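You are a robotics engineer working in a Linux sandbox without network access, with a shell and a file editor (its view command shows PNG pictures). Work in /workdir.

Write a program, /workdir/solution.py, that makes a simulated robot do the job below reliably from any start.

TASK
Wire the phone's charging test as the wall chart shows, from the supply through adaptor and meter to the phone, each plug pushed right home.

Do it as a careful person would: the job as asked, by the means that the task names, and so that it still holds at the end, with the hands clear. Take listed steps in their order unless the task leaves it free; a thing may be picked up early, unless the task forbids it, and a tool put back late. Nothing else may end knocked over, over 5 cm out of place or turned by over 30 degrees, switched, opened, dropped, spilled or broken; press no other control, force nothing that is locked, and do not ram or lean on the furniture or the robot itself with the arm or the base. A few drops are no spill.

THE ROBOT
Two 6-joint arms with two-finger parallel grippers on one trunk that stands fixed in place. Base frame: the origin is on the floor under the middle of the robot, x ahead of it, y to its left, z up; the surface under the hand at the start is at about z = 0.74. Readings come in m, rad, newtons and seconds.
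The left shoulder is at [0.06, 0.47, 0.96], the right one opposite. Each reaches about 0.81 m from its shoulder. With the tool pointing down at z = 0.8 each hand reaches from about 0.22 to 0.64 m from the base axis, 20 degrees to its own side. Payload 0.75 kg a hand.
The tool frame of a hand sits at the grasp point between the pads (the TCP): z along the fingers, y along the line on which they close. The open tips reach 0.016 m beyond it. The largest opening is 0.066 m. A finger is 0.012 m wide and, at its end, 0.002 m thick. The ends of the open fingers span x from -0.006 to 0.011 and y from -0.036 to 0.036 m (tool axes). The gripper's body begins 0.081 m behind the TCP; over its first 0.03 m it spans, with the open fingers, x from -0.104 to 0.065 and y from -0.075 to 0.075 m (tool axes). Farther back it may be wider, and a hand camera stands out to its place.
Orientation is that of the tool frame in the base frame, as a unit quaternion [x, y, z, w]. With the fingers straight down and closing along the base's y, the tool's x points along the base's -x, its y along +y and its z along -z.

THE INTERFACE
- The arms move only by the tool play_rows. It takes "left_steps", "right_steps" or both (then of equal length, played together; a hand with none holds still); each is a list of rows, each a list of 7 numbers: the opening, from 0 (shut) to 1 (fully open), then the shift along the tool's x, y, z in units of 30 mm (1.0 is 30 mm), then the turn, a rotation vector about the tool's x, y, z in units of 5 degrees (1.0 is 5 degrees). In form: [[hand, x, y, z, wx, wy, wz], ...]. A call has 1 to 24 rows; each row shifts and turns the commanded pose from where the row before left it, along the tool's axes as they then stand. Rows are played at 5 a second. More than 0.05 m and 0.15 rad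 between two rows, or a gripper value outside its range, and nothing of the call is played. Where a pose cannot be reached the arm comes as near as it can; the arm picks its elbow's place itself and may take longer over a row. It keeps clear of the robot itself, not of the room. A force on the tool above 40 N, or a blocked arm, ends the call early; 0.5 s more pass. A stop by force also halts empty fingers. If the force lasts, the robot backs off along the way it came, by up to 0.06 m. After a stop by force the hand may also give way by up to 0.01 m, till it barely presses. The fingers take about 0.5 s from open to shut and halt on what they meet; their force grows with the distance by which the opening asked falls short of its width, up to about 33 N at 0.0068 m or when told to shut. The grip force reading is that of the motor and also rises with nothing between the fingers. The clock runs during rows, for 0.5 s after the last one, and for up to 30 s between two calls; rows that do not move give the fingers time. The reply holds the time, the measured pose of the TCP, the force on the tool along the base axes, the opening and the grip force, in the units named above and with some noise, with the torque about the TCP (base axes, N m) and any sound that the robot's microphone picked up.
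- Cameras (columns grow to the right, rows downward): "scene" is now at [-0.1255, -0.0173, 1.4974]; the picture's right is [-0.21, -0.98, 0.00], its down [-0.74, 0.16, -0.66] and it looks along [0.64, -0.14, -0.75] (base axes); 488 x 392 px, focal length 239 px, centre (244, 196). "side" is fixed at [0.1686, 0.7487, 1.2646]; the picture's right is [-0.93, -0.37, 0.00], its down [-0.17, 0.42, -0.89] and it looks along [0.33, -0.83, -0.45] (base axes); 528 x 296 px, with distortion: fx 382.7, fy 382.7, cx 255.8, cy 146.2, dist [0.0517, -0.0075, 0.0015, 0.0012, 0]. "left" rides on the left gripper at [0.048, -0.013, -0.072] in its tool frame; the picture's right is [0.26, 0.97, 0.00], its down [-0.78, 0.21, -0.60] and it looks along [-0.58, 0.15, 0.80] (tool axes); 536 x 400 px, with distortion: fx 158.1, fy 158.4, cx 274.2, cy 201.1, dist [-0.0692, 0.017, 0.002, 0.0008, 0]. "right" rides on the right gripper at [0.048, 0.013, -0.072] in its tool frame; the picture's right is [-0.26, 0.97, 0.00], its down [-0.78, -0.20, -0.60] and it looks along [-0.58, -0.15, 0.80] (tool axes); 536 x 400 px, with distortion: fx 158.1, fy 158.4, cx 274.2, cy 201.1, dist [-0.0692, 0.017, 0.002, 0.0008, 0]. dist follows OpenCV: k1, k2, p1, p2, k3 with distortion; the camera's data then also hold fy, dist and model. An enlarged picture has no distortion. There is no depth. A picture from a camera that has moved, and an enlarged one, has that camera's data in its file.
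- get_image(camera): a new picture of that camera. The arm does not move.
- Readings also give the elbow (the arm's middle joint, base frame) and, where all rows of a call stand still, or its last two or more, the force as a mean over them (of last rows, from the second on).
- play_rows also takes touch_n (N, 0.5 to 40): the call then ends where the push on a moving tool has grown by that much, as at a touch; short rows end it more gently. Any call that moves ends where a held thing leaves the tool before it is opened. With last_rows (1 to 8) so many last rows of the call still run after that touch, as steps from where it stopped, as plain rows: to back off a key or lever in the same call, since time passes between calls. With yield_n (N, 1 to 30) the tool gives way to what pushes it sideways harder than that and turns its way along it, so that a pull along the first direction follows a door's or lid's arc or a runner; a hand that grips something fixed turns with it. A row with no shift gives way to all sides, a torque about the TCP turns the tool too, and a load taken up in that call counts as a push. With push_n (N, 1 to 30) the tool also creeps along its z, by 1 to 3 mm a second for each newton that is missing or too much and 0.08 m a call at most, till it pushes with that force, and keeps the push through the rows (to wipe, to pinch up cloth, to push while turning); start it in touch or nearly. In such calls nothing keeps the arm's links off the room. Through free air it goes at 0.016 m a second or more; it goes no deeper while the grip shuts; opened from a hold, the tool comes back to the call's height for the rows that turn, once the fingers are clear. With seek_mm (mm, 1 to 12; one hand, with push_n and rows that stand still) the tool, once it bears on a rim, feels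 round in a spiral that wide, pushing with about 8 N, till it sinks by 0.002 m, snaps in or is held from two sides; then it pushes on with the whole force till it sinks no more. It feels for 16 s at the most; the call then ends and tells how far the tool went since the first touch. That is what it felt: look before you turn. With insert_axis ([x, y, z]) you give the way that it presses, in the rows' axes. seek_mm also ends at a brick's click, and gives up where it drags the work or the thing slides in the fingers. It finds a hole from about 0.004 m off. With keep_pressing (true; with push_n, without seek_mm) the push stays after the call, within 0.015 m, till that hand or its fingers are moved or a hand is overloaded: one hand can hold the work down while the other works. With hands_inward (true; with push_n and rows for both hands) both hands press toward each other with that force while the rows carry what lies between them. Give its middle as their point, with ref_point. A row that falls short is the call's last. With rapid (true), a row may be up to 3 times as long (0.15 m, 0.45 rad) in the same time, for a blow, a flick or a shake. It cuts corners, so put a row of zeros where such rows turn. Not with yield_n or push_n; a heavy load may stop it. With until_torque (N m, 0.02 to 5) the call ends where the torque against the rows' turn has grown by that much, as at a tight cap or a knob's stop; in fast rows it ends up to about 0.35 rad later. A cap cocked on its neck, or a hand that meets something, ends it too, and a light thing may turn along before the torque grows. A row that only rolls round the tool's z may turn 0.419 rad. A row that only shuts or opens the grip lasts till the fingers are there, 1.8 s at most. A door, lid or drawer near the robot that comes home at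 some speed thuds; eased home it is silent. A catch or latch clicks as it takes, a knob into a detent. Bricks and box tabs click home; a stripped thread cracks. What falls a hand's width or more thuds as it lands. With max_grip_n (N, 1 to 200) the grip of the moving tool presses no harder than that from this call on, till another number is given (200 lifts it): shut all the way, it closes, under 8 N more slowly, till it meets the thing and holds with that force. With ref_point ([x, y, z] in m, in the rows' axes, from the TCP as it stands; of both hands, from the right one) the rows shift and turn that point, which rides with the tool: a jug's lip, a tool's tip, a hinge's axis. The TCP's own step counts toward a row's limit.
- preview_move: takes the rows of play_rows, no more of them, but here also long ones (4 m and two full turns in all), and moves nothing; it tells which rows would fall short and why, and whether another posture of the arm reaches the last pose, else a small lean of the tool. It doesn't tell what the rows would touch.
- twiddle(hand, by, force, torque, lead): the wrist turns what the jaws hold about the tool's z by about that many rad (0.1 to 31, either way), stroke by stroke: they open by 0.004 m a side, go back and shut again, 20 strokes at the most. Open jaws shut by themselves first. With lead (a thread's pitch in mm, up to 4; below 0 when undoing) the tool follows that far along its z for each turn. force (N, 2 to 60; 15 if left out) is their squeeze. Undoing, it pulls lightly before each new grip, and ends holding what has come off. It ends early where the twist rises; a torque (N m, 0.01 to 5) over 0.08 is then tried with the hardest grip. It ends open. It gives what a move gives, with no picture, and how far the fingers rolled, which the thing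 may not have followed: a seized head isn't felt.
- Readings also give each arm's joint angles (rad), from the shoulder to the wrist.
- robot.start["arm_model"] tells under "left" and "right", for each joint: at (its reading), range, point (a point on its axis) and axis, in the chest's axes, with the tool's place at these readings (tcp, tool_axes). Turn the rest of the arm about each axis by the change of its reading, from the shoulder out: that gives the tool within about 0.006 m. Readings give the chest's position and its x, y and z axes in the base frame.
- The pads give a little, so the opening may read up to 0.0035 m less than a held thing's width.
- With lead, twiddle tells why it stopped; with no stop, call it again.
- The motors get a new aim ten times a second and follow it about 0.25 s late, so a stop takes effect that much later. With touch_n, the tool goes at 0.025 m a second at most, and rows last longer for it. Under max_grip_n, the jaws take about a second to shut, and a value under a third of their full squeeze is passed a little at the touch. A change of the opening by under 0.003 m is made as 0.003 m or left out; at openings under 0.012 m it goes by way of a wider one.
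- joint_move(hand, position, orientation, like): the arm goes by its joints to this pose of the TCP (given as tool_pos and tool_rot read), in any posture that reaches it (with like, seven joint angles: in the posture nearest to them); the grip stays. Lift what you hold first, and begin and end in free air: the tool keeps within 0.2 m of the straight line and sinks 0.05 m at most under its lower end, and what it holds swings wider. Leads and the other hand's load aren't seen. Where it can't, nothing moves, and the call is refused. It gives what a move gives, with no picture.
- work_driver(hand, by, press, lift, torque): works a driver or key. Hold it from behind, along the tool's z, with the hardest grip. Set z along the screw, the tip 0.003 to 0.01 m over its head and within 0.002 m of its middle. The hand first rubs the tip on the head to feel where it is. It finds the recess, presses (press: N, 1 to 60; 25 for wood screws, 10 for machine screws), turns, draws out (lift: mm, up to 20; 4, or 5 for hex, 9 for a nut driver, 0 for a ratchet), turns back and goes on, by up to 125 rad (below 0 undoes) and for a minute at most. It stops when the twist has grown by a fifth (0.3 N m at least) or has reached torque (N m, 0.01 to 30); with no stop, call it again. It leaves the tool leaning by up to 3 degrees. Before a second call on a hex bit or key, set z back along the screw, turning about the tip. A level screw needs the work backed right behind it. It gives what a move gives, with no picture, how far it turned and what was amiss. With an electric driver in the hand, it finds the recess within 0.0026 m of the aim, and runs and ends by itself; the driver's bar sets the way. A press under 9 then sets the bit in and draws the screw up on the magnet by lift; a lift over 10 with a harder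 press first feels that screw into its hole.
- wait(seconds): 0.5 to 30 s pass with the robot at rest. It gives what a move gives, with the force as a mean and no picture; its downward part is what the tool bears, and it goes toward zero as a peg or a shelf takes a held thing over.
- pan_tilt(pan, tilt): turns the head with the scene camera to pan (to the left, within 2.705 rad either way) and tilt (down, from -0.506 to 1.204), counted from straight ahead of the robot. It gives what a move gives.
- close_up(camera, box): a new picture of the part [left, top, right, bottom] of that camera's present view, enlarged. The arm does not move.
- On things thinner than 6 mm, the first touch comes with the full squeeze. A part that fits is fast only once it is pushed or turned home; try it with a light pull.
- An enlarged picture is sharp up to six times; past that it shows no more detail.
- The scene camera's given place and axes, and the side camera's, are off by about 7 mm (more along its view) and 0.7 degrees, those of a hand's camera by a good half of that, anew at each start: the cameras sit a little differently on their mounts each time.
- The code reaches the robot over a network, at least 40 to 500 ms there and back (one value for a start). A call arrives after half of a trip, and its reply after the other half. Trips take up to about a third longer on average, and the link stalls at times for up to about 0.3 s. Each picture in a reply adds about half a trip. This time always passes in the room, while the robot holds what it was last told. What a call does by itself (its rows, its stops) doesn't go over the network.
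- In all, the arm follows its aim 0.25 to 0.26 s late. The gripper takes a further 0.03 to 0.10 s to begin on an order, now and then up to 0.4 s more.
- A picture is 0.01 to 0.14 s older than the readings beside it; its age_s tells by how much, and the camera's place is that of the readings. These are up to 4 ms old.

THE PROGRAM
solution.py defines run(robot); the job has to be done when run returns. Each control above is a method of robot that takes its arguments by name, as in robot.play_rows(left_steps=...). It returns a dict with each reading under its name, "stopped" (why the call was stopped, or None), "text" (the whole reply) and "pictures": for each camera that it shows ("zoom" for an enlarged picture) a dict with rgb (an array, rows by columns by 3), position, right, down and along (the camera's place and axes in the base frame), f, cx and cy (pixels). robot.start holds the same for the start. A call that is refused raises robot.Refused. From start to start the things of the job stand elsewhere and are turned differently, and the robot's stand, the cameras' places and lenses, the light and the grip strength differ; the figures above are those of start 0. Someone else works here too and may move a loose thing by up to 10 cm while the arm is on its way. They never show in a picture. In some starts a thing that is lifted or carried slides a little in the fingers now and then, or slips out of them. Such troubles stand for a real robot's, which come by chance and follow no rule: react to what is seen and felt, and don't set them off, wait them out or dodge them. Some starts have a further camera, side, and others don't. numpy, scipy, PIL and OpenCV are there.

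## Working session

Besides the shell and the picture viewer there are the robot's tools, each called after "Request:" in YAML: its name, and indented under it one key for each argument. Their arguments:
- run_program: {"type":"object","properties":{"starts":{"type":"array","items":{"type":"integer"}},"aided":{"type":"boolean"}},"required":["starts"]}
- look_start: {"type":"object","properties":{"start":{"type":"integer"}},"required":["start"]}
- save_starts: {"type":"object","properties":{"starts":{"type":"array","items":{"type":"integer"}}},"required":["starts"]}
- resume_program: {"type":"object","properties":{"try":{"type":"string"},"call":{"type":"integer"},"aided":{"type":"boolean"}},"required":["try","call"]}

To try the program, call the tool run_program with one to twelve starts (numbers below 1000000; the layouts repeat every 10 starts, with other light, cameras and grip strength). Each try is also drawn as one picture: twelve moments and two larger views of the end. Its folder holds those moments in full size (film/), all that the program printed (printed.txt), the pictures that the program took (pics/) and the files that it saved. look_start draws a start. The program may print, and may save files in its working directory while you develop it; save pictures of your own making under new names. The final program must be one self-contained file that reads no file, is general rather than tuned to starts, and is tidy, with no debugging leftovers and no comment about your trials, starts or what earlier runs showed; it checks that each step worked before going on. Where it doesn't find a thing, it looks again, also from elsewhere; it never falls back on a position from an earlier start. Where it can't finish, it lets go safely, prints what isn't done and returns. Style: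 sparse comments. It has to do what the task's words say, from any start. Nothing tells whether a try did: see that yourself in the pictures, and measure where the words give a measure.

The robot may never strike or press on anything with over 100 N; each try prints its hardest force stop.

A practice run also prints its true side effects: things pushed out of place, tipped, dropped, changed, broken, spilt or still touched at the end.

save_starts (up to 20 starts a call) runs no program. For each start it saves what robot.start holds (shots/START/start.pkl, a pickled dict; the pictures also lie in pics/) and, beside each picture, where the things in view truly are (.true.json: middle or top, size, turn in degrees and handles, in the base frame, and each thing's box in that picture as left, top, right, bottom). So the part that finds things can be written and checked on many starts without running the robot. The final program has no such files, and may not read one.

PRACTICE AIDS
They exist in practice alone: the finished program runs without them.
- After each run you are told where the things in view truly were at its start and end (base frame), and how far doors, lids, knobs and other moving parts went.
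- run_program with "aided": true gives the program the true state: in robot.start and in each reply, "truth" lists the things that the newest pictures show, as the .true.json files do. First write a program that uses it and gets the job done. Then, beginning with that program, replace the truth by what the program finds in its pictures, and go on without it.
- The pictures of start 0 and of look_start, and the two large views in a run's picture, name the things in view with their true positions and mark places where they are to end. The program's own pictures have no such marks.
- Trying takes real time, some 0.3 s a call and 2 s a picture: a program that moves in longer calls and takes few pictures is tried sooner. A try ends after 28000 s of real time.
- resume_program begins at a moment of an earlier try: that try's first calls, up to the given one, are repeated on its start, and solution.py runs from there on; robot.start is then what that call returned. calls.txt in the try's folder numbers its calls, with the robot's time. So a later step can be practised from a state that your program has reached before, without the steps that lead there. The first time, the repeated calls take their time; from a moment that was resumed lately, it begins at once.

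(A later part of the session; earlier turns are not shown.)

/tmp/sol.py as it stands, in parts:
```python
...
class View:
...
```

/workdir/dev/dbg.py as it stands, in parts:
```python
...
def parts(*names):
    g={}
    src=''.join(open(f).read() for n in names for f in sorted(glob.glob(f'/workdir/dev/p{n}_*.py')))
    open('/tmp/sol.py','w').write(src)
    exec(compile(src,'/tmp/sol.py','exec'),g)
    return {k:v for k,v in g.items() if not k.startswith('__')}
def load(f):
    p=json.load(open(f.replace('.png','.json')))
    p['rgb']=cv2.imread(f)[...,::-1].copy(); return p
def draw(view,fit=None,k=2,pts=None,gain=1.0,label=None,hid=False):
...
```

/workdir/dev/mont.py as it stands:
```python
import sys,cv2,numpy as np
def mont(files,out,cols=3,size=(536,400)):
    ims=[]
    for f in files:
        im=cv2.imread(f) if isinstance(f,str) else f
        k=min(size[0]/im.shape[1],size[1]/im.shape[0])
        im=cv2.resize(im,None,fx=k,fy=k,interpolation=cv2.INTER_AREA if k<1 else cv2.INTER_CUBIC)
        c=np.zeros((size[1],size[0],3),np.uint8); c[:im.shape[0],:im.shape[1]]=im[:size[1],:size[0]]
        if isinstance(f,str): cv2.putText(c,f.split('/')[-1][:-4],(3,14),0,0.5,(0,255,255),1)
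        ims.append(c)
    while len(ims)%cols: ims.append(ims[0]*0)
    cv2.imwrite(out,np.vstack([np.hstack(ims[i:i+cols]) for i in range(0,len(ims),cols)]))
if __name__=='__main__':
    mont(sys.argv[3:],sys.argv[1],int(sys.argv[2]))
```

```bash
cd /workdir; cut -c1-330 runs/012_start11/log.txt
```

```text
[5 6s] #1 adaptor (0.66, 324.0) [ 0.52 -0.03  0.75] [ 0.54 -0.03  0.74] []
[6 6s] #2 meter (0.56, 312.0) [ 0.52 -0.22  0.74] [ 0.52 -0.22  0.74] []
[7 6s] #3 supply (0.67, 445.0) [0.52 0.16 0.74] [0.52 0.16 0.74] []
[8 6s] #4 phone (0.69, 174.0) [ 0.515 -0.388  0.74 ] [ 0.515 -0.388  0.74 ] [-0. -0. -0.]
[11 13s] #5 fingers (0.74, 151.0) [-0.03 -0.13  1.21  0.47  0.32  0.13]
[15 20s] #6 fingers (0.87, 141.0) [0.56 0.93 0.9  0.55 0.71 0.08]
[16 23s] ===== black test supply -
[17 23s] rough [(np.float32(0.85), array([0.4 , 0.14])), (np.float32(0.83), array([0.39, 0.07])), (np.float32(0.68), array([0.32, 0.48])), (np.float32(0.67), array([0.22, 0.44]))]
[18 23s] #7 spot (0.92, 129.0) 1.09 [np.float64(0.92)] test [0.39 0.14 0.74] -7.0459
[19 23s] #8 spot (0.92, 129.0) 1.06 [np.float64(0.92)] test [0.38 0.06 0.74] -7.1637
[19 23s] plan left 40.0 [ 1.03  0.59  2.04 -1.52  0.53  2.29] [ 0.71  0.64  1.74 -1.17  0.47  1.7 ]
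[22 31s] #9 hover (0.94, 127.0) [ 0.014  0.019 -0.002] [ 3.769 -1.072 -1.225]
[24 33s] #10 pregrasp (0.86, 128.0) [ 0.964  2.693 11.881] [ 0.364 -0.26  -0.032]
[26 37s] gap 0.0099 [-3.3  5.6  5. ]
[28 39s] #11 held (0.83, 98.0) [0.919 0.03  0.36 ] [-0.175  0.23  -0.045]
[30 42s] #12 held (0.82, 99.0) [ 0.18 -0.18  1.08] [ 0.1  -2.18 -0.64]
[30 42s] #13 device (0.81, 163.0) [ 8.68 20.24 -2.59] [ 3.02  0.66 -0.39] (0.97, 7.0) []
[33 47s] #14 held (0.82, 99.0) [-0.31  0.07 -0.97] [-0.16  2.13  0.33]
[33 47s] #15 device (0.82, 58.0) [ 0.755 -1.83   0.202] [-0.643  0.479 -0.555] (0.94, 21.0) []
[33 47s] OFF [-19.53   0.8   -2.24] [0.53 1.77 0.5 ]
[35 49s] #16 held (0.8, 97.0) [ 0.056 -0.057  0.137] [-0.158 -0.365 -0.177]
[35 49s] #17 device (0.82, 65.0) [ 0.267  0.535 -0.226] [0.326 0.147 0.15 ] (0.75, 12.0) []
[35 49s] OFF [-4.065  0.532  0.61 ] [-0.298 -0.566 -0.111]
[37 51s] #18 held (0.82, 97.0) [-0.035  0.023 -0.005] [-0.122  0.061  0.061]
[37 51s] #19 device (0.83, 70.0) [-0.046 -0.34   0.132] [0.042 0.188 0.073] (0.81, 17.0) []
[37 51s] OFF [-4.233 -0.547 -0.052] [-0.329 -0.165 -0.024]
[39 53s] #20 held (0.83, 97.0) [ 0.074 -0.027 -0.04 ] [ 0.083 -0.009 -0.071]
[39 53s] #21 device (0.84, 64.0) [ 0.117 -0.621  0.005] [ 0.106  0.105 -0.046] (0.76, 13.0) []
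[39 53s] OFF [-4.054  0.618 -0.096] [-0.101 -0.112  0.071]
[41 55s] #22 held (0.81, 98.0) [-0.011 -0.001  0.015] [0.071 0.033 0.015]
[41 55s] #23 device (0.84, 65.0) [-0.371 -0.071 -0.525] [-0.032  0.147  0.132] (0.84, 13.0) []
[41 55s] OFF [-3.949  0.187  0.308] [ 0.205 -0.046 -0.279]
[43 57s] #24 held (0.81, 97.0) [-0.056  0.089  0.056] [-0.059 -0.096  0.186]
[43 57s] #25 device (0.84, 66.0) [-0.13   0.079 -0.076] [-0.04   0.054  0.032] (0.74, 11.0) []
[43 57s] PUSH 2 [-14.377  -0.42   -0.012] [ 0.12  -0.185 -0.2  ] [-7.5  5.3  3. ] [-0.746  0.558 -2.192  4.445  2.225  1.091] []
[45 58s] #26 held (0.84, 96.0) [-0.13  0.41  0.87] [-0.29 -2.95  1.28]
[45 58s] #27 device (0.81, 68.0) [0.327 0.479 0.281] [-0.048 -0.124  0.255] (0.4, 8.0) []
[45 58s] PUSH 13 [-5.96 -0.01 -0.42] [-0.1  -2.87  1.  ] [-12.3   8.4   6.5] [ -4.57   1.5   -8.4   11.93  -1.79 -15.19] []
[47 60s] #28 held (0.84, 94.0) [-0.016  0.12   0.404] [-0.048 -1.581  0.279]
[47 60s] #29 device (0.82, 69.0) [-0.701 -1.205  0.071] [-0.157  0.04  -0.312] (0.37, 8.0) []
[47 60s] PUSH 16 [-4.04  0.07 -0.12] [ 0.01 -1.36  0.97] [-17.6  10.4  10.2] [ -8.92   4.97  -9.21  -2.18  -5.54 -13.42] []
[49 61s] #30 held (0.83, 94.0) [-0.    0.09  0.81] [ 0.01 -3.23  0.3 ]
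[49 61s] #31 device (0.8, 67.0) [-0.404  0.19  -1.225] [ 0.04   0.155 -0.082] (0.35, 8.0) []
[49 61s] PUSH 19 [-3.46  0.04 -0.41] [ 0.14 -2.71  1.  ] [-23.8  14.7  13.1] [ -9.71   4.61 -13.18  -7.06 -10.32 -12.4 ] []
[51 63s] #32 held (0.86, 95.0) [-0.36  0.04  1.25] [-0.09 -4.1   0.23]
[51 63s] #33 device (0.81, 62.0) [-0.307 -1.297 -0.067] [-0.239  0.306 -0.24 ] (0.46, 6.0) []
[51 63s] PUSH 22 [-3.71 -0.12 -0.39] [ 0.58 -3.47  0.99] [-30.   17.   16.5] [-15.87   8.01 -14.67  -9.47 -18.93 -12.12] []
[52 64s] TEXT ['stops so far: 1, the hardest at 40 N', 'stopped in row 2 (left hand): the force on the tool passed its limit at 40 N (the readings are from after the stop); the commanded pose is now the measured one']
[52 64s] STOP stopped in row 2 (left hand): the force on the tool passed its limit at 40 N (the readings are from after the stop); the commanded pose is now the measured one
[53 64s] #34 held (0.85, 95.0) [-0.365 -0.143  0.671] [-0.001 -1.652 -0.612]
[53 64s] #35 device (0.8, 58.0) [-0.677 -0.139  0.183] [-0.164 -0.062  0.013] (0.37, 6.0) []
[53 64s] PUSH 25 [-3.62  0.04 -0.51] [ 0.46 -4.07  1.3 ] [ 1.6 -3.2  6. ] [  3.5 -14.    7.   -5.    5.    5. ] ['stops so far: 1, the hardest at 40 N', 'stopped in row 2 (left hand): the force on the tool passed its limit at 40 N (the readings are from after the stop); the commanded pose is now the measured one']
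[54 65s] TEXT ['stops so far: 1, the hardest at 40 N']
[55 67s] TEXT ['stops so far: 1, the hardest at 40 N']
[56 70s] TEXT ['stops so far: 1, the hardest at 40 N']
[57 75s] TEXT ['stops so far: 1, the hardest at 40 N']
[57 75s] ===== black test adaptor -
[58 75s] rough [(np.float32(0.88), array([0.39, 0.05])), (np.float32(0.78), array([0.5 , 0.19])), (np.float32(0.54), array([0.22, 0.3 ]))]
[59 75s] #36 spot (0.91, 128.0) 1.16 [np.float64(0.91)] test [0.38 0.05 0.74] -35.7875
[60 75s] #37 spot (0.47, 129.0) 0.84 [np.float64(0.47)] test [0.5  0.2  0.75] 166.7516
[60 75s] ===== red test supply +
[61 75s] rough [(np.float32(1.1), array([ 0.49, -0.05])), (np.float32(1.06), array([0.47, 0.03]))]
[62 75s] #38 spot (0.94, 129.0) 1.24 [np.float64(0.94)] test [ 0.48 -0.05  0.75] 12.3729
[63 75s] #39 spot (0.95, 129.0) 1.22 [np.float64(0.95)] test [0.46 0.03 0.74] 12.7268
[63 75s] plan left 40.0 [ 1.06  1.    1.13 -0.84  0.98  1.76] [ 0.79  0.72  1.57 -1.02  0.56  1.6 ]
[64 84s] TEXT ['stops so far: 1, the hardest at 40 N']
[65 86s] TEXT ['stops so far: 1, the hardest at 40 N']
[66 86s] #40 hover (0.87, 129.0) [ 0.01   0.019 -0.004] [ 3.341  1.247 -0.194]
[67 89s] TEXT ['stops so far: 1, the hardest at 40 N']
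[68 89s] #41 pregrasp (0.89, 128.0) [ 2.531 -1.329 17.927] [-0.358 -0.266 -0.447]
[69 91s] TEXT ['stops so far: 1, the hardest at 40 N']
[70 92s] TEXT ['stops so far: 1, the hardest at 40 N']
[70 92s] gap 0.0099 [-6.8 10.3  4.8]
[71 94s] TEXT ['stops so far: 1, the hardest at 40 N']
[72 94s] #42 held (0.88, 100.0) [ 0.105 -0.021  0.973] [-0.121  0.469 -0.118]
[73 98s] TEXT ['stops so far: 1, the hardest at 40 N']
[74 98s] #43 held (0.83, 97.0) [0.308 0.146 0.244] [ 0.221 -0.65   0.033]
[74 98s] #44 device (0.65, 174.0) [ 8.15 20.68 -4.14] [ 2.86  1.1  -0.24] (0.0, 0.0) []
[75 101s] TEXT ['stops so far: 1, the hardest at 40 N']
[76 102s] TEXT ['stops so far: 1, the hardest at 40 N']
[77 102s] #45 held (0.81, 98.0) [ 0.125 -0.15  -0.335] [-0.087  0.447 -0.214]
[77 102s] #46 device (0.68, 66.0) [ 1.14 -3.24  1.46] [ 0.07 -2.69 -0.06] (0.84, 17.0) []
[77 102s] OFF [-18.99   2.96  -1.75] [ 0.12  3.38 -0.76]
[78 105s] TEXT ['stops so far: 1, the hardest at 40 N']
[79 105s] #47 held (0.8, 98.0) [ 0.128 -0.018  0.088] [-0.037 -0.236 -0.087]
[79 105s] #48 device (0.6, 80.0) [-0.63  1.4   0.25] [0.44 1.15 0.83] (0.66, 18.0) []
[79 105s] OFF [-3.75 -0.97 -0.65] [-0.44 -1.55 -0.55]
[80 108s] TEXT ['stops so far: 1, the hardest at 40 N']
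[81 108s] #49 held (0.81, 98.0) [-0.028 -0.072  0.018] [ 0.033  0.002 -0.175]
[81 108s] #50 device (0.62, 72.0) [-0.782 -0.417 -0.274] [ 0.036  0.475 -0.053] (0.75, 10.0) []
[81 108s] OFF [-2.902  0.668  0.511] [-0.112 -0.446 -0.231]
[82 110s] TEXT ['stops so far: 1, the hardest at 40 N']
[83 110s] #51 held (0.79, 99.0) [-0.027 -0.001  0.005] [0.069 0.029 0.028]
[83 110s] #52 device (0.62, 78.0) [ 0.39   0.359 -0.262] [0.064 0.265 0.068] (0.77, 16.0) []
[83 110s] OFF [-4.426 -0.375  0.103] [-0.044 -0.312 -0.081]
[84 111s] TEXT ['stops so far: 1, the hardest at 40 N']
[85 111s] #53 held (0.82, 97.0) [-0.034  0.226  0.094] [-0.108 -0.169  0.501]
[85 111s] #54 device (0.6, 79.0) [ 0.42  -0.301  0.481] [-0.23   0.415 -0.319] (0.68, 9.0) []
[85 111s] PUSH 2 [-14.77   -1.796   1.003] [ 0.062 -0.642  0.46 ] [-6.5  7.4  2.9] [-2.645  1.631  2.573 -3.361  1.058  6.972] ['stops so far: 1, the hardest at 40 N']
[86 113s] TEXT ['stops so far: 1, the hardest at 40 N']
[87 113s] #55 held (0.81, 96.0) [-0.142  0.102  0.079] [-0.003 -0.22   0.271]
[87 113s] #56 device (0.59, 79.0) [ 0.055 -0.467  0.109] [-0.176  0.458 -0.29 ] (0.68, 8.0) []
[87 113s] PUSH 13 [-5.016 -0.197 -0.262] [ 0.214 -0.361  0.467] [-10.4   7.4   4.7] [ -2.394   1.725  -0.886 -11.295  -1.334   9.65 ] ['stops so far: 1, the hardest at 40 N']
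[88 114s] TEXT ['stops so far: 1, the hardest at 40 N']
[89 114s] #57 held (0.84, 95.0) [0.108 0.061 0.104] [ 0.035 -0.487  0.187]
[89 114s] #58 device (0.6, 79.0) [-0.098 -0.105 -1.191] [-0.057  0.362 -0.195] (0.71, 8.0) []
[89 114s] PUSH 16 [-4.449 -0.221 -0.314] [ 0.396 -0.44   0.418] [-15.5  10.5   7.4] [-7.364  2.546 -7.751 -6.7   -6.382  0.273] ['stops so far: 1, the hardest at 40 N']
[90 116s] TEXT ['stops so far: 1, the hardest at 40 N']
[91 116s] #59 held (0.86, 96.0) [-0.214  0.2    0.613] [-0.309 -1.93   0.88 ]
[91 116s] #60 device (0.62, 78.0) [ 1.202 -0.325  0.611] [-0.179  0.334 -0.083] (0.61, 7.0) []
[91 116s] PUSH 19 [-3.82 -0.25 -0.39] [ 0.1  -1.97  1.19] [-21.5  14.3  11.3] [-9.94  5.45 -9.48 -4.05 -9.63 -7.02] ['stops so far: 1, the hardest at 40 N']
[92 117s] TEXT ['stops so far: 1, the hardest at 40 N']
[93 117s] #61 held (0.85, 95.0) [-0.18  0.17  1.02] [-0.34 -3.63  0.73]
[93 117s] #62 device (0.66, 77.0) [-0.151 -0.468 -1.146] [-0.108  0.488 -0.167] (0.62, 7.0) []
[93 117s] PUSH 22 [-4.04 -0.22 -0.46] [ 0.09 -3.18  1.19] [-26.6  17.1  15.4] [-14.36   8.61 -18.64 -13.7  -11.9   -5.56] ['stops so far: 1, the hardest at 40 N']
[94 119s] TEXT ['stops so far: 2, the hardest at 40 N', 'stopped in row 3 (left hand): the force on the tool passed its limit at 40 N (the readings are from after the stop); the commanded pose is now the measured one']
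[94 119s] STOP stopped in row 3 (left hand): the force on the tool passed its limit at 40 N (the readings are from after the stop); the commanded pose is now the measured one
[95 119s] #63 held (0.84, 95.0) [-0.29 -0.01  0.89] [-0.26 -3.2  -0.07]
[95 119s] #64 device (0.69, 76.0) [-0.265 -0.285  0.199] [-0.181  0.531 -0.238] (0.57, 8.0) []
[95 119s] PUSH 25 [-4.63 -0.08 -0.43] [ 0.13 -4.77  1.7 ] [ 1.  -3.8  4.9] [  3.5 -14.    7.   -5.    5.    5. ] ['stops so far: 2, the hardest at 40 N', 'stopped in row 3 (left hand): the force on the tool passed its limit at 40 N (the readings are from after the stop); the commanded pose is now the measured one']
[96 120s] TEXT ['stops so far: 2, the hardest at 40 N']
[97 121s] TEXT ['stops so far: 2, the hardest at 40 N']
[98 124s] TEXT ['stops so far: 2, the hardest at 40 N']
[99 130s] TEXT ['stops so far: 2, the hardest at 40 N']
[99 130s] ===== red test adaptor +
[100 130s] rough [(np.float32(1.09), array([ 0.49, -0.05])), (np.float32(0.91), array([0.5 , 0.14]))]
[101 130s] #65 spot (0.95, 129.0) 1.22 [np.float64(0.95)] test [ 0.48 -0.05  0.74] -21.1232
[102 130s] #66 spot (0.52, 126.0) 0.93 [np.float64(0.52)] test [0.5  0.14 0.75] -170.2424
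[102 130s] ===== white wide adaptor OUT
[103 130s] rough [(np.float32(1.28), array([ 0.43, -0.18])), (np.float32(1.27), array([ 0.44, -0.26])), (np.float32(0.69), array([ 0.25, -0.27])), (np.float32(0.68), array([ 0.29, -0.3 ]))]
[104 130s] #67 spot (0.84, 134.0) 1.28 [np.float64(0.84), np.float64(0.6)] wide [ 0.42 -0.18  0.74] 13.823
[105 130s] #68 spot (0.81, 129.0) 1.28 [np.float64(0.62), np.float64(0.81)] narrow [ 0.44 -0.26  0.74] 13.7999
[105 130s] plan right 40.0 [ 0.85  0.55  2.15 -1.97  0.41  2.49] [ 0.88  0.83  1.34 -0.89  0.7   1.51]
[106 138s] TEXT ['stops so far: 2, the hardest at 40 N']
[107 138s] #69 hover (0.96, 126.0) [0.    0.018 0.002] [-2.848 -1.663  6.991]
[108 141s] TEXT ['stops so far: 2, the hardest at 40 N']
[109 141s] #70 pregrasp (0.94, 132.0) [ 1.096 -1.747 16.833] [-0.099 -0.439 -0.336]
[110 144s] TEXT ['stops so far: 2, the hardest at 40 N']
[111 145s] TEXT ['stops so far: 2, the hardest at 40 N']
[111 145s] gap 0.0159 [-5.7 -4.9  4.9]
[112 147s] TEXT ['stops so far: 2, the hardest at 40 N']
[113 147s] #71 held (0.88, 95.0) [ 0.266 -0.124 -0.437] [ 0.028  0.416 -0.325]
[114 150s] TEXT ['stops so far: 2, the hardest at 40 N']
[115 150s] #72 held (0.86, 97.0) [-0.422  0.103  0.245] [-0.068  0.12  -0.045]
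[115 150s] #73 device (0.56, 195.0) [ 6.83 21.6   7.33] [-3.75 -2.6   5.84] (0.41, 42.0) []
[116 154s] TEXT ['stops so far: 2, the hardest at 40 N']
[117 155s] TEXT ['stops so far: 2, the hardest at 40 N']
[118 155s] #74 held (0.91, 97.0) [-0.134  0.003  0.038] [ 0.312 -0.159 -0.009]
[118 155s] #75 device (0.82, 75.0) [-2.38  1.63 -2.07] [ 0.23 -1.34 -0.08] (0.95, 17.0) []
[118 155s] OFF [-15.98  -0.73   2.  ] [ 0.38  1.21 -0.01]
[119 158s] TEXT ['stops so far: 2, the hardest at 40 N']
[120 158s] #76 held (0.9, 98.0) [-0.129  0.058  0.021] [0.098 0.031 0.126]
[120 158s] #77 device (0.73, 70.0) [-0.896 -0.011 -0.934] [-0.122  0.135  0.141] (0.69, 16.0) []
[120 158s] OFF [-3.646 -0.949 -0.188] [-0.068 -0.147  0.179]
[121 160s] TEXT ['stops so far: 2, the hardest at 40 N']
[122 160s] #78 held (0.88, 97.0) [ 0.152 -0.032 -0.043] [-0.086 -0.061  0.008]
[122 160s] #79 device (0.76, 76.0) [-0.059  0.251  1.118] [ 0.174 -0.021  0.079] (0.72, 15.0) []
[122 160s] OFF [-2.912  1.237  0.422] [-0.132 -0.021  0.036]
[123 162s] TEXT ['stops so far: 2, the hardest at 40 N']
[124 162s] #80 held (0.92, 99.0) [-0.106  0.016  0.032] [ 0.106  0.051 -0.024]
[124 162s] #81 device (0.76, 74.0) [ 0.311 -0.258 -0.771] [-0.103 -0.102  0.075] (0.7, 16.0) []
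[124 162s] OFF [-4.73  -0.474  0.195] [-0.023  0.177 -0.25 ]
[125 164s] TEXT ['stops so far: 2, the hardest at 40 N']
[126 164s] #82 held (0.91, 98.0) [ 0.004  0.005 -0.   ] [-0.08  -0.01   0.021]
[126 164s] #83 device (0.75, 74.0) [-0.416  0.128 -0.697] [0.012 0.006 0.059] (0.69, 16.0) []
[126 164s] OFF [-4.147 -0.378  0.424] [-0.132  0.125 -0.018]
[127 165s] TEXT ['stops so far: 2, the hardest at 40 N']
[128 165s] #84 held (0.89, 97.0) [ 0.053 -0.079 -0.104] [ 0.032  0.211 -0.191]
[128 165s] #85 device (0.76, 61.0) [ 0.87 -1.49  0.97] [0.73 1.51 0.94] (0.0, 0.0) []
[128 165s] PUSH 2 [-8.33  1.87  0.26] [-0.76 -1.23 -1.2 ] [-10.5 -13.1   5. ] [-1.71  2.64  1.48 -6.27 -5.    5.78] ['stops so far: 2, the hardest at 40 N']
[129 167s] TEXT ['stops so far: 2, the hardest at 40 N']
[130 167s] #86 held (0.89, 99.0) [-0.39 -0.05  1.62] [-0.05 -5.14 -0.34]
[130 167s] #87 device (0.76, 69.0) [ 0.28 -0.11 -1.  ] [-0.26  0.75  0.02] (0.75, 16.0) []
[130 167s] PUSH 6 [-8.95  1.82 -0.87] [-0.49 -5.76 -0.73] [-9.7 -6.7  6.3] [-13.08  -7.24   0.67   4.25 -18.87 -13.72] ['stops so far: 2, the hardest at 40 N']
[131 169s] TEXT ['stops so far: 2, the hardest at 40 N']
[132 169s] #88 held (0.89, 97.0) [-0.47 -0.05  1.52] [ 0.62 -5.13 -0.24]
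[132 169s] #89 device (0.75, 67.0) [ 0.571 -1.54  -0.068] [ 0.036  0.141 -0.512] (0.73, 17.0) []
[132 169s] PUSH 9 [-9.32  1.65 -0.66] [-0.04 -4.74  0.06] [-20.8 -19.6   9.2] [-12.6    6.23 -17.83   2.83 -12.56 -14.53] ['stops so far: 2, the hardest at 40 N']
[133 170s] TEXT ['stops so far: 2, the hardest at 40 N']
[134 170s] #90 held (0.59, 99.0) [-0.733 -0.013 -0.223] [-0.393 -0.36  -0.582]
[134 170s] #91 device (0.65, 66.0) [ 1.347 -2.059  0.182] [-0.079 -0.544 -0.379] (0.62, 28.0) []
[134 170s] PUSH 12 [-8.76  1.36 -5.35] [-1.45  1.45 -0.49] [-21.6 -21.7   6.6] [-11.6   -0.18 -10.47  -6.9  -24.25  -4.09] ['stops so far: 2, the hardest at 40 N']
[135 172s] TEXT ['stops so far: 2, the hardest at 40 N']
[136 172s] #92 held (0.67, 97.0) [-0.387 -0.161 -0.612] [ 0.24  -0.038 -0.313]
[136 172s] #93 device (0.5, 75.0) [-0.015  0.061 -0.437] [-0.01   0.041 -0.093] (0.43, 42.0) []
[136 172s] PUSH 15 [-8.71  1.14 -7.36] [-1.05  1.6  -0.87] [-19.5 -14.    7.3] [-20.07  -2.87 -11.54  -7.86 -33.5  -16.33] ['stops so far: 2, the hardest at 40 N']
[137 173s] TEXT ['stops so far: 2, the hardest at 40 N']
[138 173s] #94 held (0.6, 98.0) [-0.453 -0.275 -0.157] [-0.544 -1.649 -0.828]
[138 173s] #95 device (0.49, 69.0) [-0.276 -0.07  -0.223] [-0.022  0.171  0.048] (0.39, 42.0) []
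[138 173s] PUSH 18 [ -6.75   0.74 -11.8 ] [-1.83  0.1  -1.25] [-24.9 -23.8   4.6] [-18.87  -6.63 -19.62  -8.01 -23.09 -16.13] ['stops so far: 2, the hardest at 40 N']
[139 175s] TEXT ['stops so far: 2, the hardest at 40 N']
[140 175s] #96 held (0.64, 95.0) [ 0.19  -0.143  0.606] [-0.386 -3.58  -0.416]
[140 175s] #97 device (0.49, 68.0) [ 0.142 -0.967 -0.737] [ 0.039 -0.186 -0.089] (0.4, 42.0) []
[140 175s] PUSH 21 [ -5.01   0.49 -13.15] [-2.18 -1.06 -0.54] [-27.  -24.9   2.7] [-18.39  -9.06 -21.87  -7.82 -27.28 -12.88] ['stops so far: 2, the hardest at 40 N']
[141 176s] TEXT ['stops so far: 2, the hardest at 40 N']
[142 176s] #98 held (0.57, 95.0) [ 0.355 -0.212 -0.25 ] [-0.597 -1.162 -0.657]
[142 176s] #99 device (0.5, 68.0) [-0.022 -0.481 -0.385] [ 0.015 -0.207 -0.171] (0.36, 42.0) []
[142 176s] PUSH 24 [ -3.67   0.51 -15.28] [-2.31  1.5  -0.84] [-31.  -26.5   3.2] [-20.3   -6.87 -30.17  -4.01 -22.86 -22.62] ['stops so far: 2, the hardest at 40 N']
[143 178s] TEXT ['stops so far: 2, the hardest at 40 N']
[144 180s] TEXT ['stops so far: 2, the hardest at 40 N']
[145 183s] TEXT ['stops so far: 2, the hardest at 40 N']
[146 188s] TEXT ['stops so far: 2, the hardest at 40 N']
[147 190s] TEXT ['stops so far: 2, the hardest at 40 N']
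[147 190s] ===== white narrow meter IN
[148 190s] rough [(np.float32(1.26), array([ 0.45, -0.27])), (np.float32(1.22), array([ 0.51, -0.08])), (np.float32(0.98), array([ 0.55, -0.48])), (np.float32(0.7), array([ 0.3 , -0.13]))]
[149 190s] #100 spot (0.96, 131.0) 1.25 [np.float64(0.64), np.float64(0.96)] narrow [ 0.44 -0.27  0.74] -27.6654
[150 190s] #101 spot (0.92, 133.0) 1.24 [np.float64(0.92), np.float64(0.59)] wide [ 0.51 -0.08  0.74] 6.0054
[150 190s] plan right 40.0 [ 0.82  0.62  2.   -1.2   0.73  2.32] [ 0.71  0.62  1.78 -1.2   0.47  1.74]
[151 196s] TEXT ['stops so far: 2, the hardest at 40 N']
[152 196s] #102 hover (0.95, 130.0) [0.009 0.022 0.003] [-3.494 -1.033  7.133]
[153 199s] TEXT ['stops so far: 2, the hardest at 40 N']
[154 199s] #103 pregrasp (0.9, 131.0) [-5.25 -2.99  7.58] [-0.46  1.18 -0.1 ]
[155 201s] TEXT ['stops so far: 2, the hardest at 40 N']
[156 201s] #104 pregrasp (0.9, 130.0) [-0.895 -0.024 12.094] [ 0.016  0.394 -0.531]
[157 203s] TEXT ['stops so far: 2, the hardest at 40 N']
[158 205s] TEXT ['stops so far: 2, the hardest at 40 N']
[158 205s] gap 0.0114 [-1.4  1.5  9.7]
[159 206s] TEXT ['stops so far: 2, the hardest at 40 N']
[160 206s] #105 held (0.84, 80.0) [ 3.35  -0.278 -1.055] [ 0.063 -0.377 -0.508]
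[161 209s] TEXT ['stops so far: 2, the hardest at 40 N']
[162 209s] #106 held (0.85, 80.0) [-0.292 -0.082  0.173] [ 0.168  0.064 -0.633]
[162 209s] #107 device (0.72, 168.0) [ 7.26 21.93  4.99] [-3.64 -2.31  6.13] (0.49, 28.0) []
[163 213s] TEXT ['stops so far: 2, the hardest at 40 N']
[164 215s] TEXT ['stops so far: 2, the hardest at 40 N']
[165 215s] #108 held (0.9, 86.0) [-0.79   0.106  0.363] [-0.067 -0.359  0.165]
[165 215s] #109 device (0.53, 65.0) [-2.17  3.84 -1.4 ] [-0.24 -1.21  0.18] (0.79, 8.0) []
[165 215s] OFF [-20.68  -6.37  -2.1 ] [-0.11  1.81 -0.58]
[166 217s] TEXT ['stops so far: 2, the hardest at 40 N']
[167 217s] #110 held (0.89, 85.0) [-0.069 -0.048 -0.166] [-0.018  0.465 -0.076]
[167 217s] #111 device (0.58, 105.0) [ 0.181 -1.187  0.256] [ 0.369  0.014 -0.227] (0.57, 27.0) []
[167 217s] OFF [-6.86  0.67 -2.82] [-0.28  1.31 -0.13]
[168 220s] TEXT ['stops so far: 2, the hardest at 40 N']
[169 220s] #112 held (0.86, 90.0) [-0.49  0.42  0.89] [ 0.35 -1.66  0.86]
[169 220s] #113 device (0.6, 93.0) [-0.058 -0.14  -0.475] [0.016 0.054 0.003] (0.77, 13.0) []
[169 220s] OFF [-7.31 -0.55 -1.18] [ 0.41 -0.82  0.38]
[170 222s] TEXT ['stops so far: 2, the hardest at 40 N']
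[171 222s] #114 held (0.8, 92.0) [-0.15   0.318  0.585] [ 0.221 -1.221  0.741]
[171 222s] #115 device (0.61, 90.0) [ 0.135 -0.394  0.165] [ 0.009 -0.31   0.035] (0.79, 11.0) []
[171 222s] OFF [-5.888 -0.525 -1.336] [ 0.286 -0.248  0.305]
[172 224s] TEXT ['stops so far: 2, the hardest at 40 N']
[173 224s] #116 held (0.79, 92.0) [-0.034  0.044 -0.065] [-0.027  0.226  0.151]
[173 224s] #117 device (0.6, 88.0) [0.009 0.083 0.048] [ 0.096 -0.338  0.114] (0.78, 12.0) []
[173 224s] OFF [-5.94 -1.59 -2.16] [-0.11  1.15 -0.61]
[174 226s] TEXT ['stops so far: 2, the hardest at 40 N']
[175 226s] #118 held (0.84, 89.0) [-0.07 -0.51 -1.08] [-0.23  2.67 -1.37]
[175 226s] #119 device (0.66, 94.0) [ 0.034 -1.053 -0.686] [-0.113 -0.026  0.072] (0.81, 12.0) []
[175 226s] PUSH 2 [-7.24 -0.81 -2.65] [ 0.06  3.59 -1.87] [-6.9 -5.4  4.9] [  2.53   0.07  -0.15 -32.01   1.47  22.33] ['stops so far: 2, the hardest at 40 N']
[176 227s] TEXT ['stops so far: 2, the hardest at 40 N']
[177 227s] #120 held (0.88, 88.0) [-0.063 -0.041  0.001] [-0.182 -0.016 -0.037]
[177 227s] #121 device (0.68, 91.0) [-0.473  0.871 -0.415] [-0.082 -0.109  0.092] (0.79, 14.0) []
[177 227s] PUSH 4 [-6.2   2.32 -1.81] [ 0.26  1.44 -0.5 ] [-5.3 -0.4  5. ] [ -5.47  -2.23   9.91 -65.25   1.82  48.14] ['stops so far: 2, the hardest at 40 N']
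[178 229s] TEXT ['stops so far: 2, the hardest at 40 N']
[179 229s] #122 held (0.89, 88.0) [ 0.114 -0.    -0.028] [-0.043 -0.103  0.058]
[179 229s] #123 device (0.66, 79.0) [-0.212 -0.173  0.157] [ 0.026 -0.069 -0.075] (0.76, 13.0) []
[179 229s] PUSH 7 [-6.16  3.99 -3.36] [0.13 1.46 0.28] [-9.7 -5.6  5.3] [ -8.46   0.34   0.61 -57.97   5.32  45.41] ['stops so far: 2, the hardest at 40 N']
[180 230s] TEXT ['stops so far: 2, the hardest at 40 N']
[181 230s] #124 held (0.9, 88.0) [-0.095 -0.035 -0.043] [ 0.347  0.219 -0.121]
[181 230s] #125 device (0.63, 77.0) [0.541 0.083 0.274] [ 0.048 -0.082 -0.038] (0.76, 16.0) []
[181 230s] PUSH 10 [-6.26  4.93 -4.74] [ 0.65  1.68 -0.01] [-12.4  -6.8   6.6] [-13.48  -1.17  -5.23 -41.7    4.2   21.19] ['stops so far: 2, the hardest at 40 N']
[182 232s] TEXT ['stops so far: 2, the hardest at 40 N']
[183 232s] #126 held (0.9, 88.0) [ 0.082 -0.023  0.061] [ 0.138 -0.23  -0.019]
[183 232s] #127 device (0.63, 78.0) [ 0.068 -0.537 -0.489] [-0.067  0.086 -0.099] (0.82, 20.0) []
[183 232s] PUSH 13 [-6.41  5.92 -5.69] [0.62 1.67 0.25] [-19.1 -10.    7.5] [-16.06   1.32 -12.57 -55.24   7.94  29.79] ['stops so far: 2, the hardest at 40 N']
[184 234s] TEXT ['stops so far: 2, the hardest at 40 N']
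[185 234s] #128 held (0.92, 86.0) [ 0.366 -0.173  0.32 ] [-0.101 -1.516 -0.436]
[185 234s] #129 device (0.54, 55.0) [-1.81  0.77  1.31] [-0.16  1.18 -0.58] (0.67, 16.0) []
[185 234s] PUSH 16 [-3.783  7.545 -8.193] [ 0.545 -0.662  0.659] [-21.4 -10.6   7.5] [-23.03    0.204 -15.68  -50.241   8.631  22.007] ['stops so far: 2, the hardest at 40 N']
[186 235s] TEXT ['stops so far: 2, the hardest at 40 N']
[187 235s] #130 held (0.86, 86.0) [-0.18  -0.005  0.037] [-0.044  0.261 -0.07 ]
[187 235s] #131 device (0.67, 46.0) [ 0.284 -0.942  0.42 ] [-0.416  0.22  -0.147] (0.82, 12.0) []
[187 235s] PUSH 19 [-3.36  9.23 -9.19] [0.52 1.62 0.78] [-20.  -11.4   5.8] [-24.33  -4.55 -19.03 -21.67   4.92  -1.7 ] ['stops so far: 2, the hardest at 40 N']
[188 237s] TEXT ['stops so far: 2, the hardest at 40 N']
[189 237s] #132 held (0.89, 87.0) [-0.127 -0.024  0.289] [-0.268 -0.856 -0.078]
[189 237s] #133 device (0.63, 44.0) [-0.213 -0.059 -0.785] [-0.159  0.197 -0.077] (0.83, 10.0) []
[189 237s] PUSH 22 [-3.46 10.08 -9.58] [-0.08  0.98  0.9 ] [-24.7 -12.6   8.1] [-30.3   -4.88 -22.62 -33.45   3.25   6.1 ] ['stops so far: 2, the hardest at 40 N']
[190 238s] TEXT ['stops so far: 2, the hardest at 40 N']
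[191 240s] TEXT ['stops so far: 2, the hardest at 40 N']
[192 243s] TEXT ['stops so far: 2, the hardest at 40 N']
[193 248s] TEXT ['stops so far: 2, the hardest at 40 N']
[193 248s] ===== green wide meter OUT
[194 248s] rough [(np.float32(1.08), array([ 0.43, -0.34])), (np.float32(0.93), array([ 0.44, -0.42]))]
[195 248s] #134 spot (0.85, 132.0) 1.24 [np.float64(0.85), np.float64(0.59)] wide [ 0.43 -0.34  0.74] 2.5443
[196 248s] #135 spot (0.88, 129.0) 1.2 [np.float64(0.62), np.float64(0.88)] narrow [ 0.43 -0.42  0.74] 2.2855
[196 248s] plan right 40.0 [ 0.5   0.45  2.45  0.64 -0.5  -0.22] [ 0.59  0.54  1.94  1.71 -0.37 -1.24]
[197 256s] TEXT ['stops so far: 2, the hardest at 40 N']
[198 259s] TEXT ['stops so far: 2, the hardest at 40 N']
[199 259s] #136 hover (0.94, 134.0) [ 0.002  0.024 -0.005] [-2.45  -0.1    9.156]
[200 262s] TEXT ['stops so far: 3, the hardest at 57 N', 'stopped in row 10 (right hand): the force on the tool passed its limit at 57 N (the readings are from after the stop); the commanded pose is now the measured one']
[200 262s] STOP stopped in row 10 (right hand): the force on the tool passed its limit at 57 N (the readings are from after the stop); the commanded pose is now the measured one
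[201 264s] TEXT ['stops so far: 3, the hardest at 57 N']
[202 268s] TEXT ['stops so far: 3, the hardest at 57 N']
[203 272s] TEXT ['stops so far: 3, the hardest at 57 N']
[203 272s] ===== green narrow phone IN
[204 272s] rough [(np.float32(1.1), array([ 0.43, -0.34])), (np.float32(0.92), array([ 0.44, -0.42]))]
[205 272s] #137 spot (0.84, 132.0) 1.25 [np.float64(0.84), np.float64(0.63)] wide [ 0.43 -0.34  0.74] 2.7737
[206 272s] #138 spot (0.87, 129.0) 1.2 [np.float64(0.62), np.float64(0.87)] narrow [ 0.43 -0.42  0.74] 2.0241
[206 272s] plan right 45.0 [ 0.2   0.48  2.57  0.18 -0.7  -0.02] [ 0.26  0.45  2.22  0.59 -0.35 -0.37]
[207 279s] TEXT ['stops so far: 3, the hardest at 57 N']
[208 280s] TEXT ['stops so far: 3, the hardest at 57 N']
[209 280s] #139 hover None None None
```

```bash
cd /workdir/runs/012_start11; python3 ../../dev/mont.py /tmp/m.png 3 s023_device.jpg s033_device.jpg s032_held.jpg s083_device.jpg s085_device.jpg s087_device.jpg s109_device.jpg s115_device.jpg s125_device.jpg; ls film
```

```text
00_0s.png
01_11s.png
02_30s.png
03_55s.png
04_75s.png
05_98s.png
06_117s.png
07_138s.png
08_164s.png
09_209s.png
10_248s.png
11_281s.png
```

View /tmp/m.png

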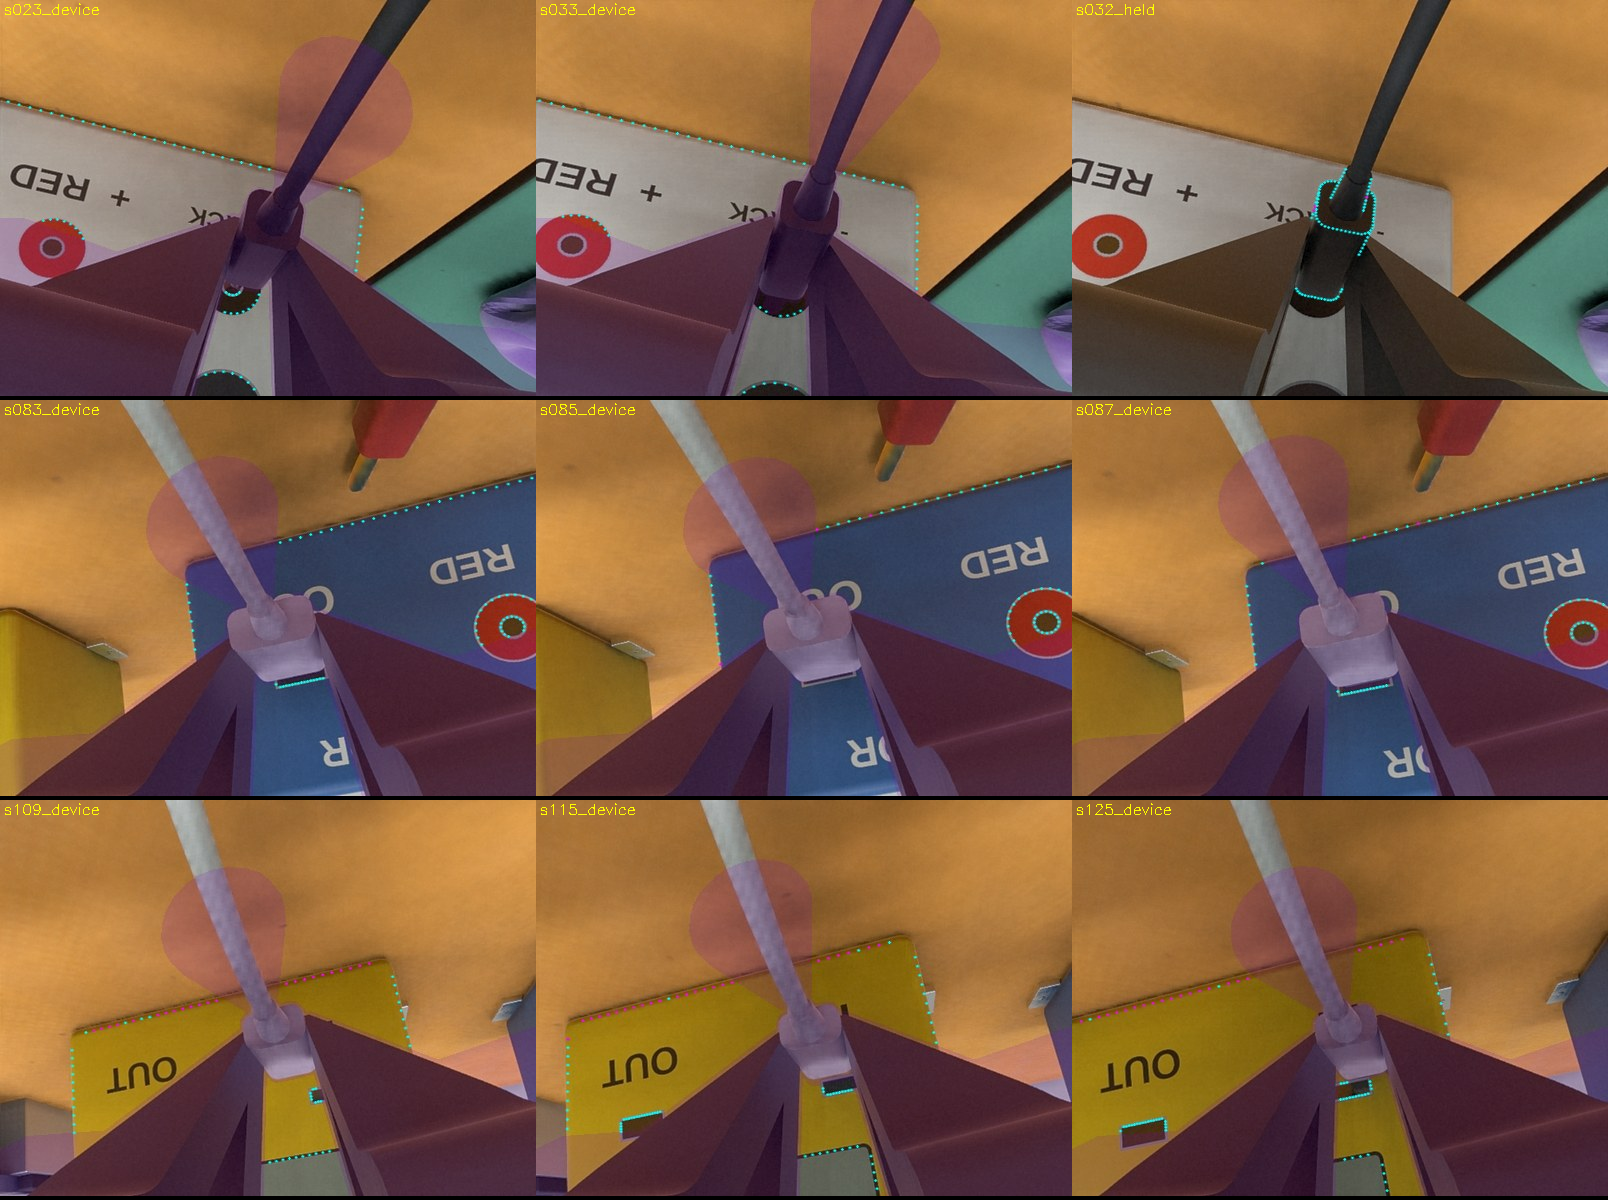

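View /workdir/runs/012_start11/film.png

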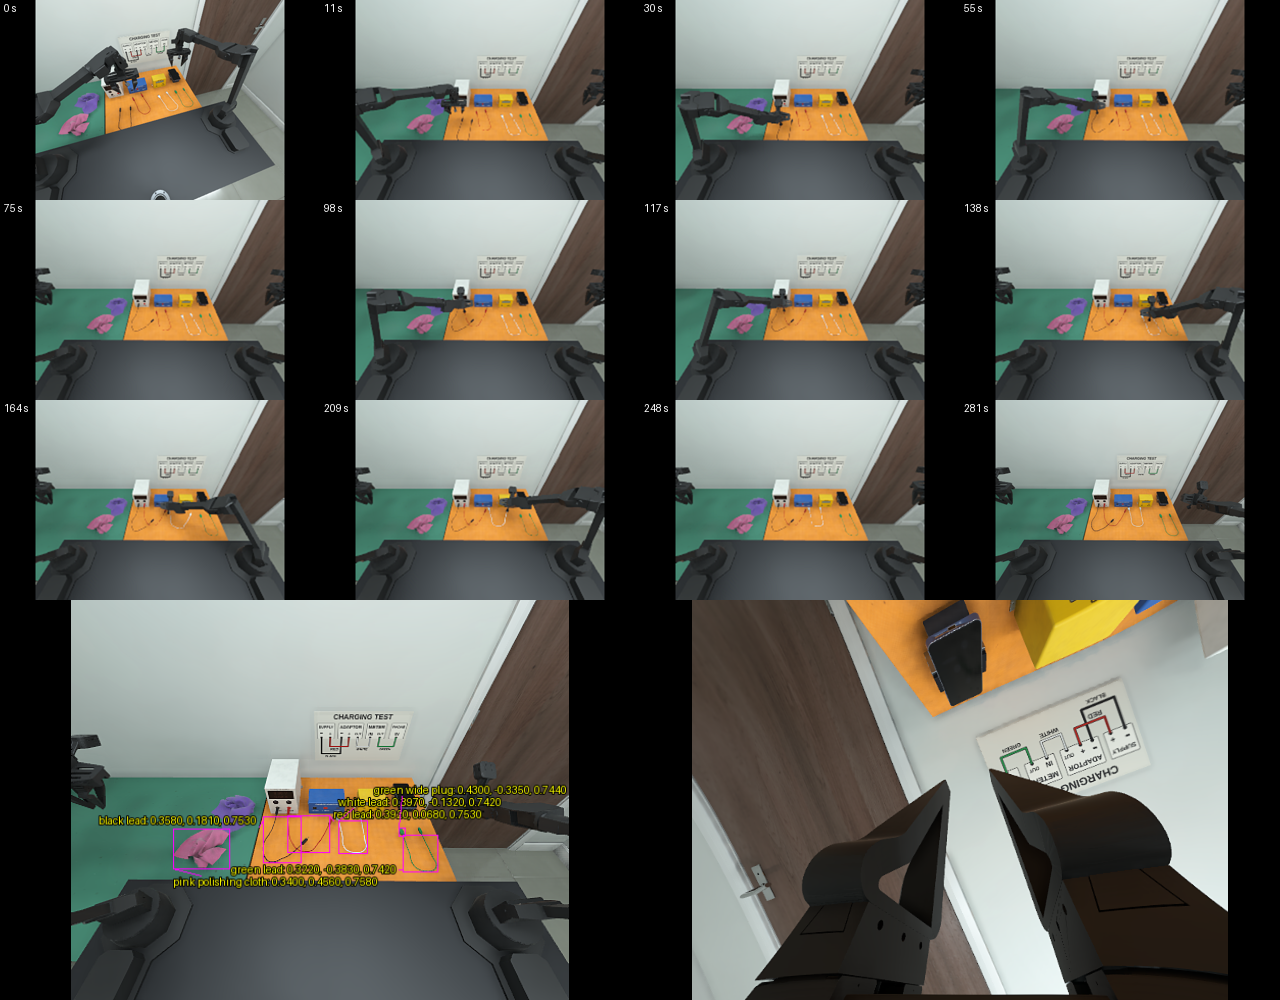

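```bash
cd /workdir; grep -n '' runs/012_start11/calls.txt | sed -n '160,172p' | cut -c1-200; ls runs/012_start11/pics | sed -n '1,400p' | grep png | tr '\n' ' '; cat runs/012_start11/pics/171_zoom.json
```

```text
160:160 206.6 s close_up
161:161 209.4 s play_rows
162:162 209.5 s close_up
163:163 212.7 s play_rows
164:164 215.0 s play_rows
165:165 215.1 s close_up
166:166 217.4 s play_rows
167:167 217.5 s close_up
168:168 219.9 s play_rows
169:169 220.1 s close_up
170:170 222.1 s play_rows
171:171 222.2 s close_up
172:172 224.2 s play_rows
000_left.png 000_right.png 000_scene.png 000_side.png 005_scene.png 006_zoom.png 007_zoom.png 008_zoom.png 009_zoom.png 013_zoom.png 018_zoom.png 020_zoom.png 021_zoom.png 023_zoom.png 027_zoom.png 029_zoom.png 034_zoom.png 037_zoom.png 040_zoom.png 043_zoom.png 045_zoom.png 047_zoom.png 050_zoom.png 052_zoom.png 054_zoom.png 056_zoom.png 059_zoom.png 061_zoom.png 063_zoom.png 070_zoom.png 071_zoom.png 072_zoom.png 073_zoom.png 074_zoom.png 075_zoom.png 079_zoom.png 081_zoom.png 086_zoom.png 089_zoom.png 092_zoom.png 095_zoom.png 097_zoom.png 099_zoom.png 102_zoom.png 104_zoom.png 106_zoom.png 108_zoom.png 111_zoom.png 113_zoom.png 119_zoom.png 120_zoom.png 121_zoom.png 123_zoom.png 124_zoom.png 125_zoom.png 128_zoom.png 130_zoom.png 135_zoom.png 137_zoom.png 141_zoom.png 143_zoom.png 145_zoom.png 147_zoom.png 150_zoom.png 152_zoom.png 154_zoom.png 156_zoom.png 158_zoom.png 160_zoom.png 163_zoom.png 165_zoom.png 167_zoom.png 174_zoom.png 175_zoom.png 176_zoom.png 179_zoom.png 181_zoom.png 183_zoom.png 187_zoom.png 190_zoom.png 193_zoom.png 195_zoom.png 197_zoom.png 200_zoom.png 202_zoom.png 204_zoom.png 206_zoom.png 208_zoom.png 210_zoom.png 212_zoom.png 214_zoom.png 217_zoom.png 219_zoom.png 225_zoom.png 226_zoom.png 227_zoom.png 230_zoom.png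 236_zoom.png 237_zoom.png 238_zoom.png 242_zoom.png cat: runs/012_start11/pics/171_zoom.json: No such file or directory
```

```bash
cd /workdir; cat >> dev/dbg.py <<'E'
def zoomfile(run,call):
    calls=[int(l.split()[0]) for l in open(run+'/calls.txt') if 'close_up' in l]
    return sorted(glob.glob(run+'/pics/*_zoom.png'))[calls.index(call)]
E
cat > dev/t3.py <<'E'
from dbg import *
g=parts(1,2,3,4,5); globals().update(g)
run='runs/012_start11'
ims=[]
for c in (165,171,181):
    v=View(load(zoomfile(run,c))); ims.append(draw(v,None,2,gain=1.4)[250:750,250:900])
cv2.imwrite('/tmp/m.png',np.hstack(ims))
E
python3 dev/t3.py; df -h /workdir | tail -1
```

```text
/dev/vda        252G  1.8G   80G   3% /
```

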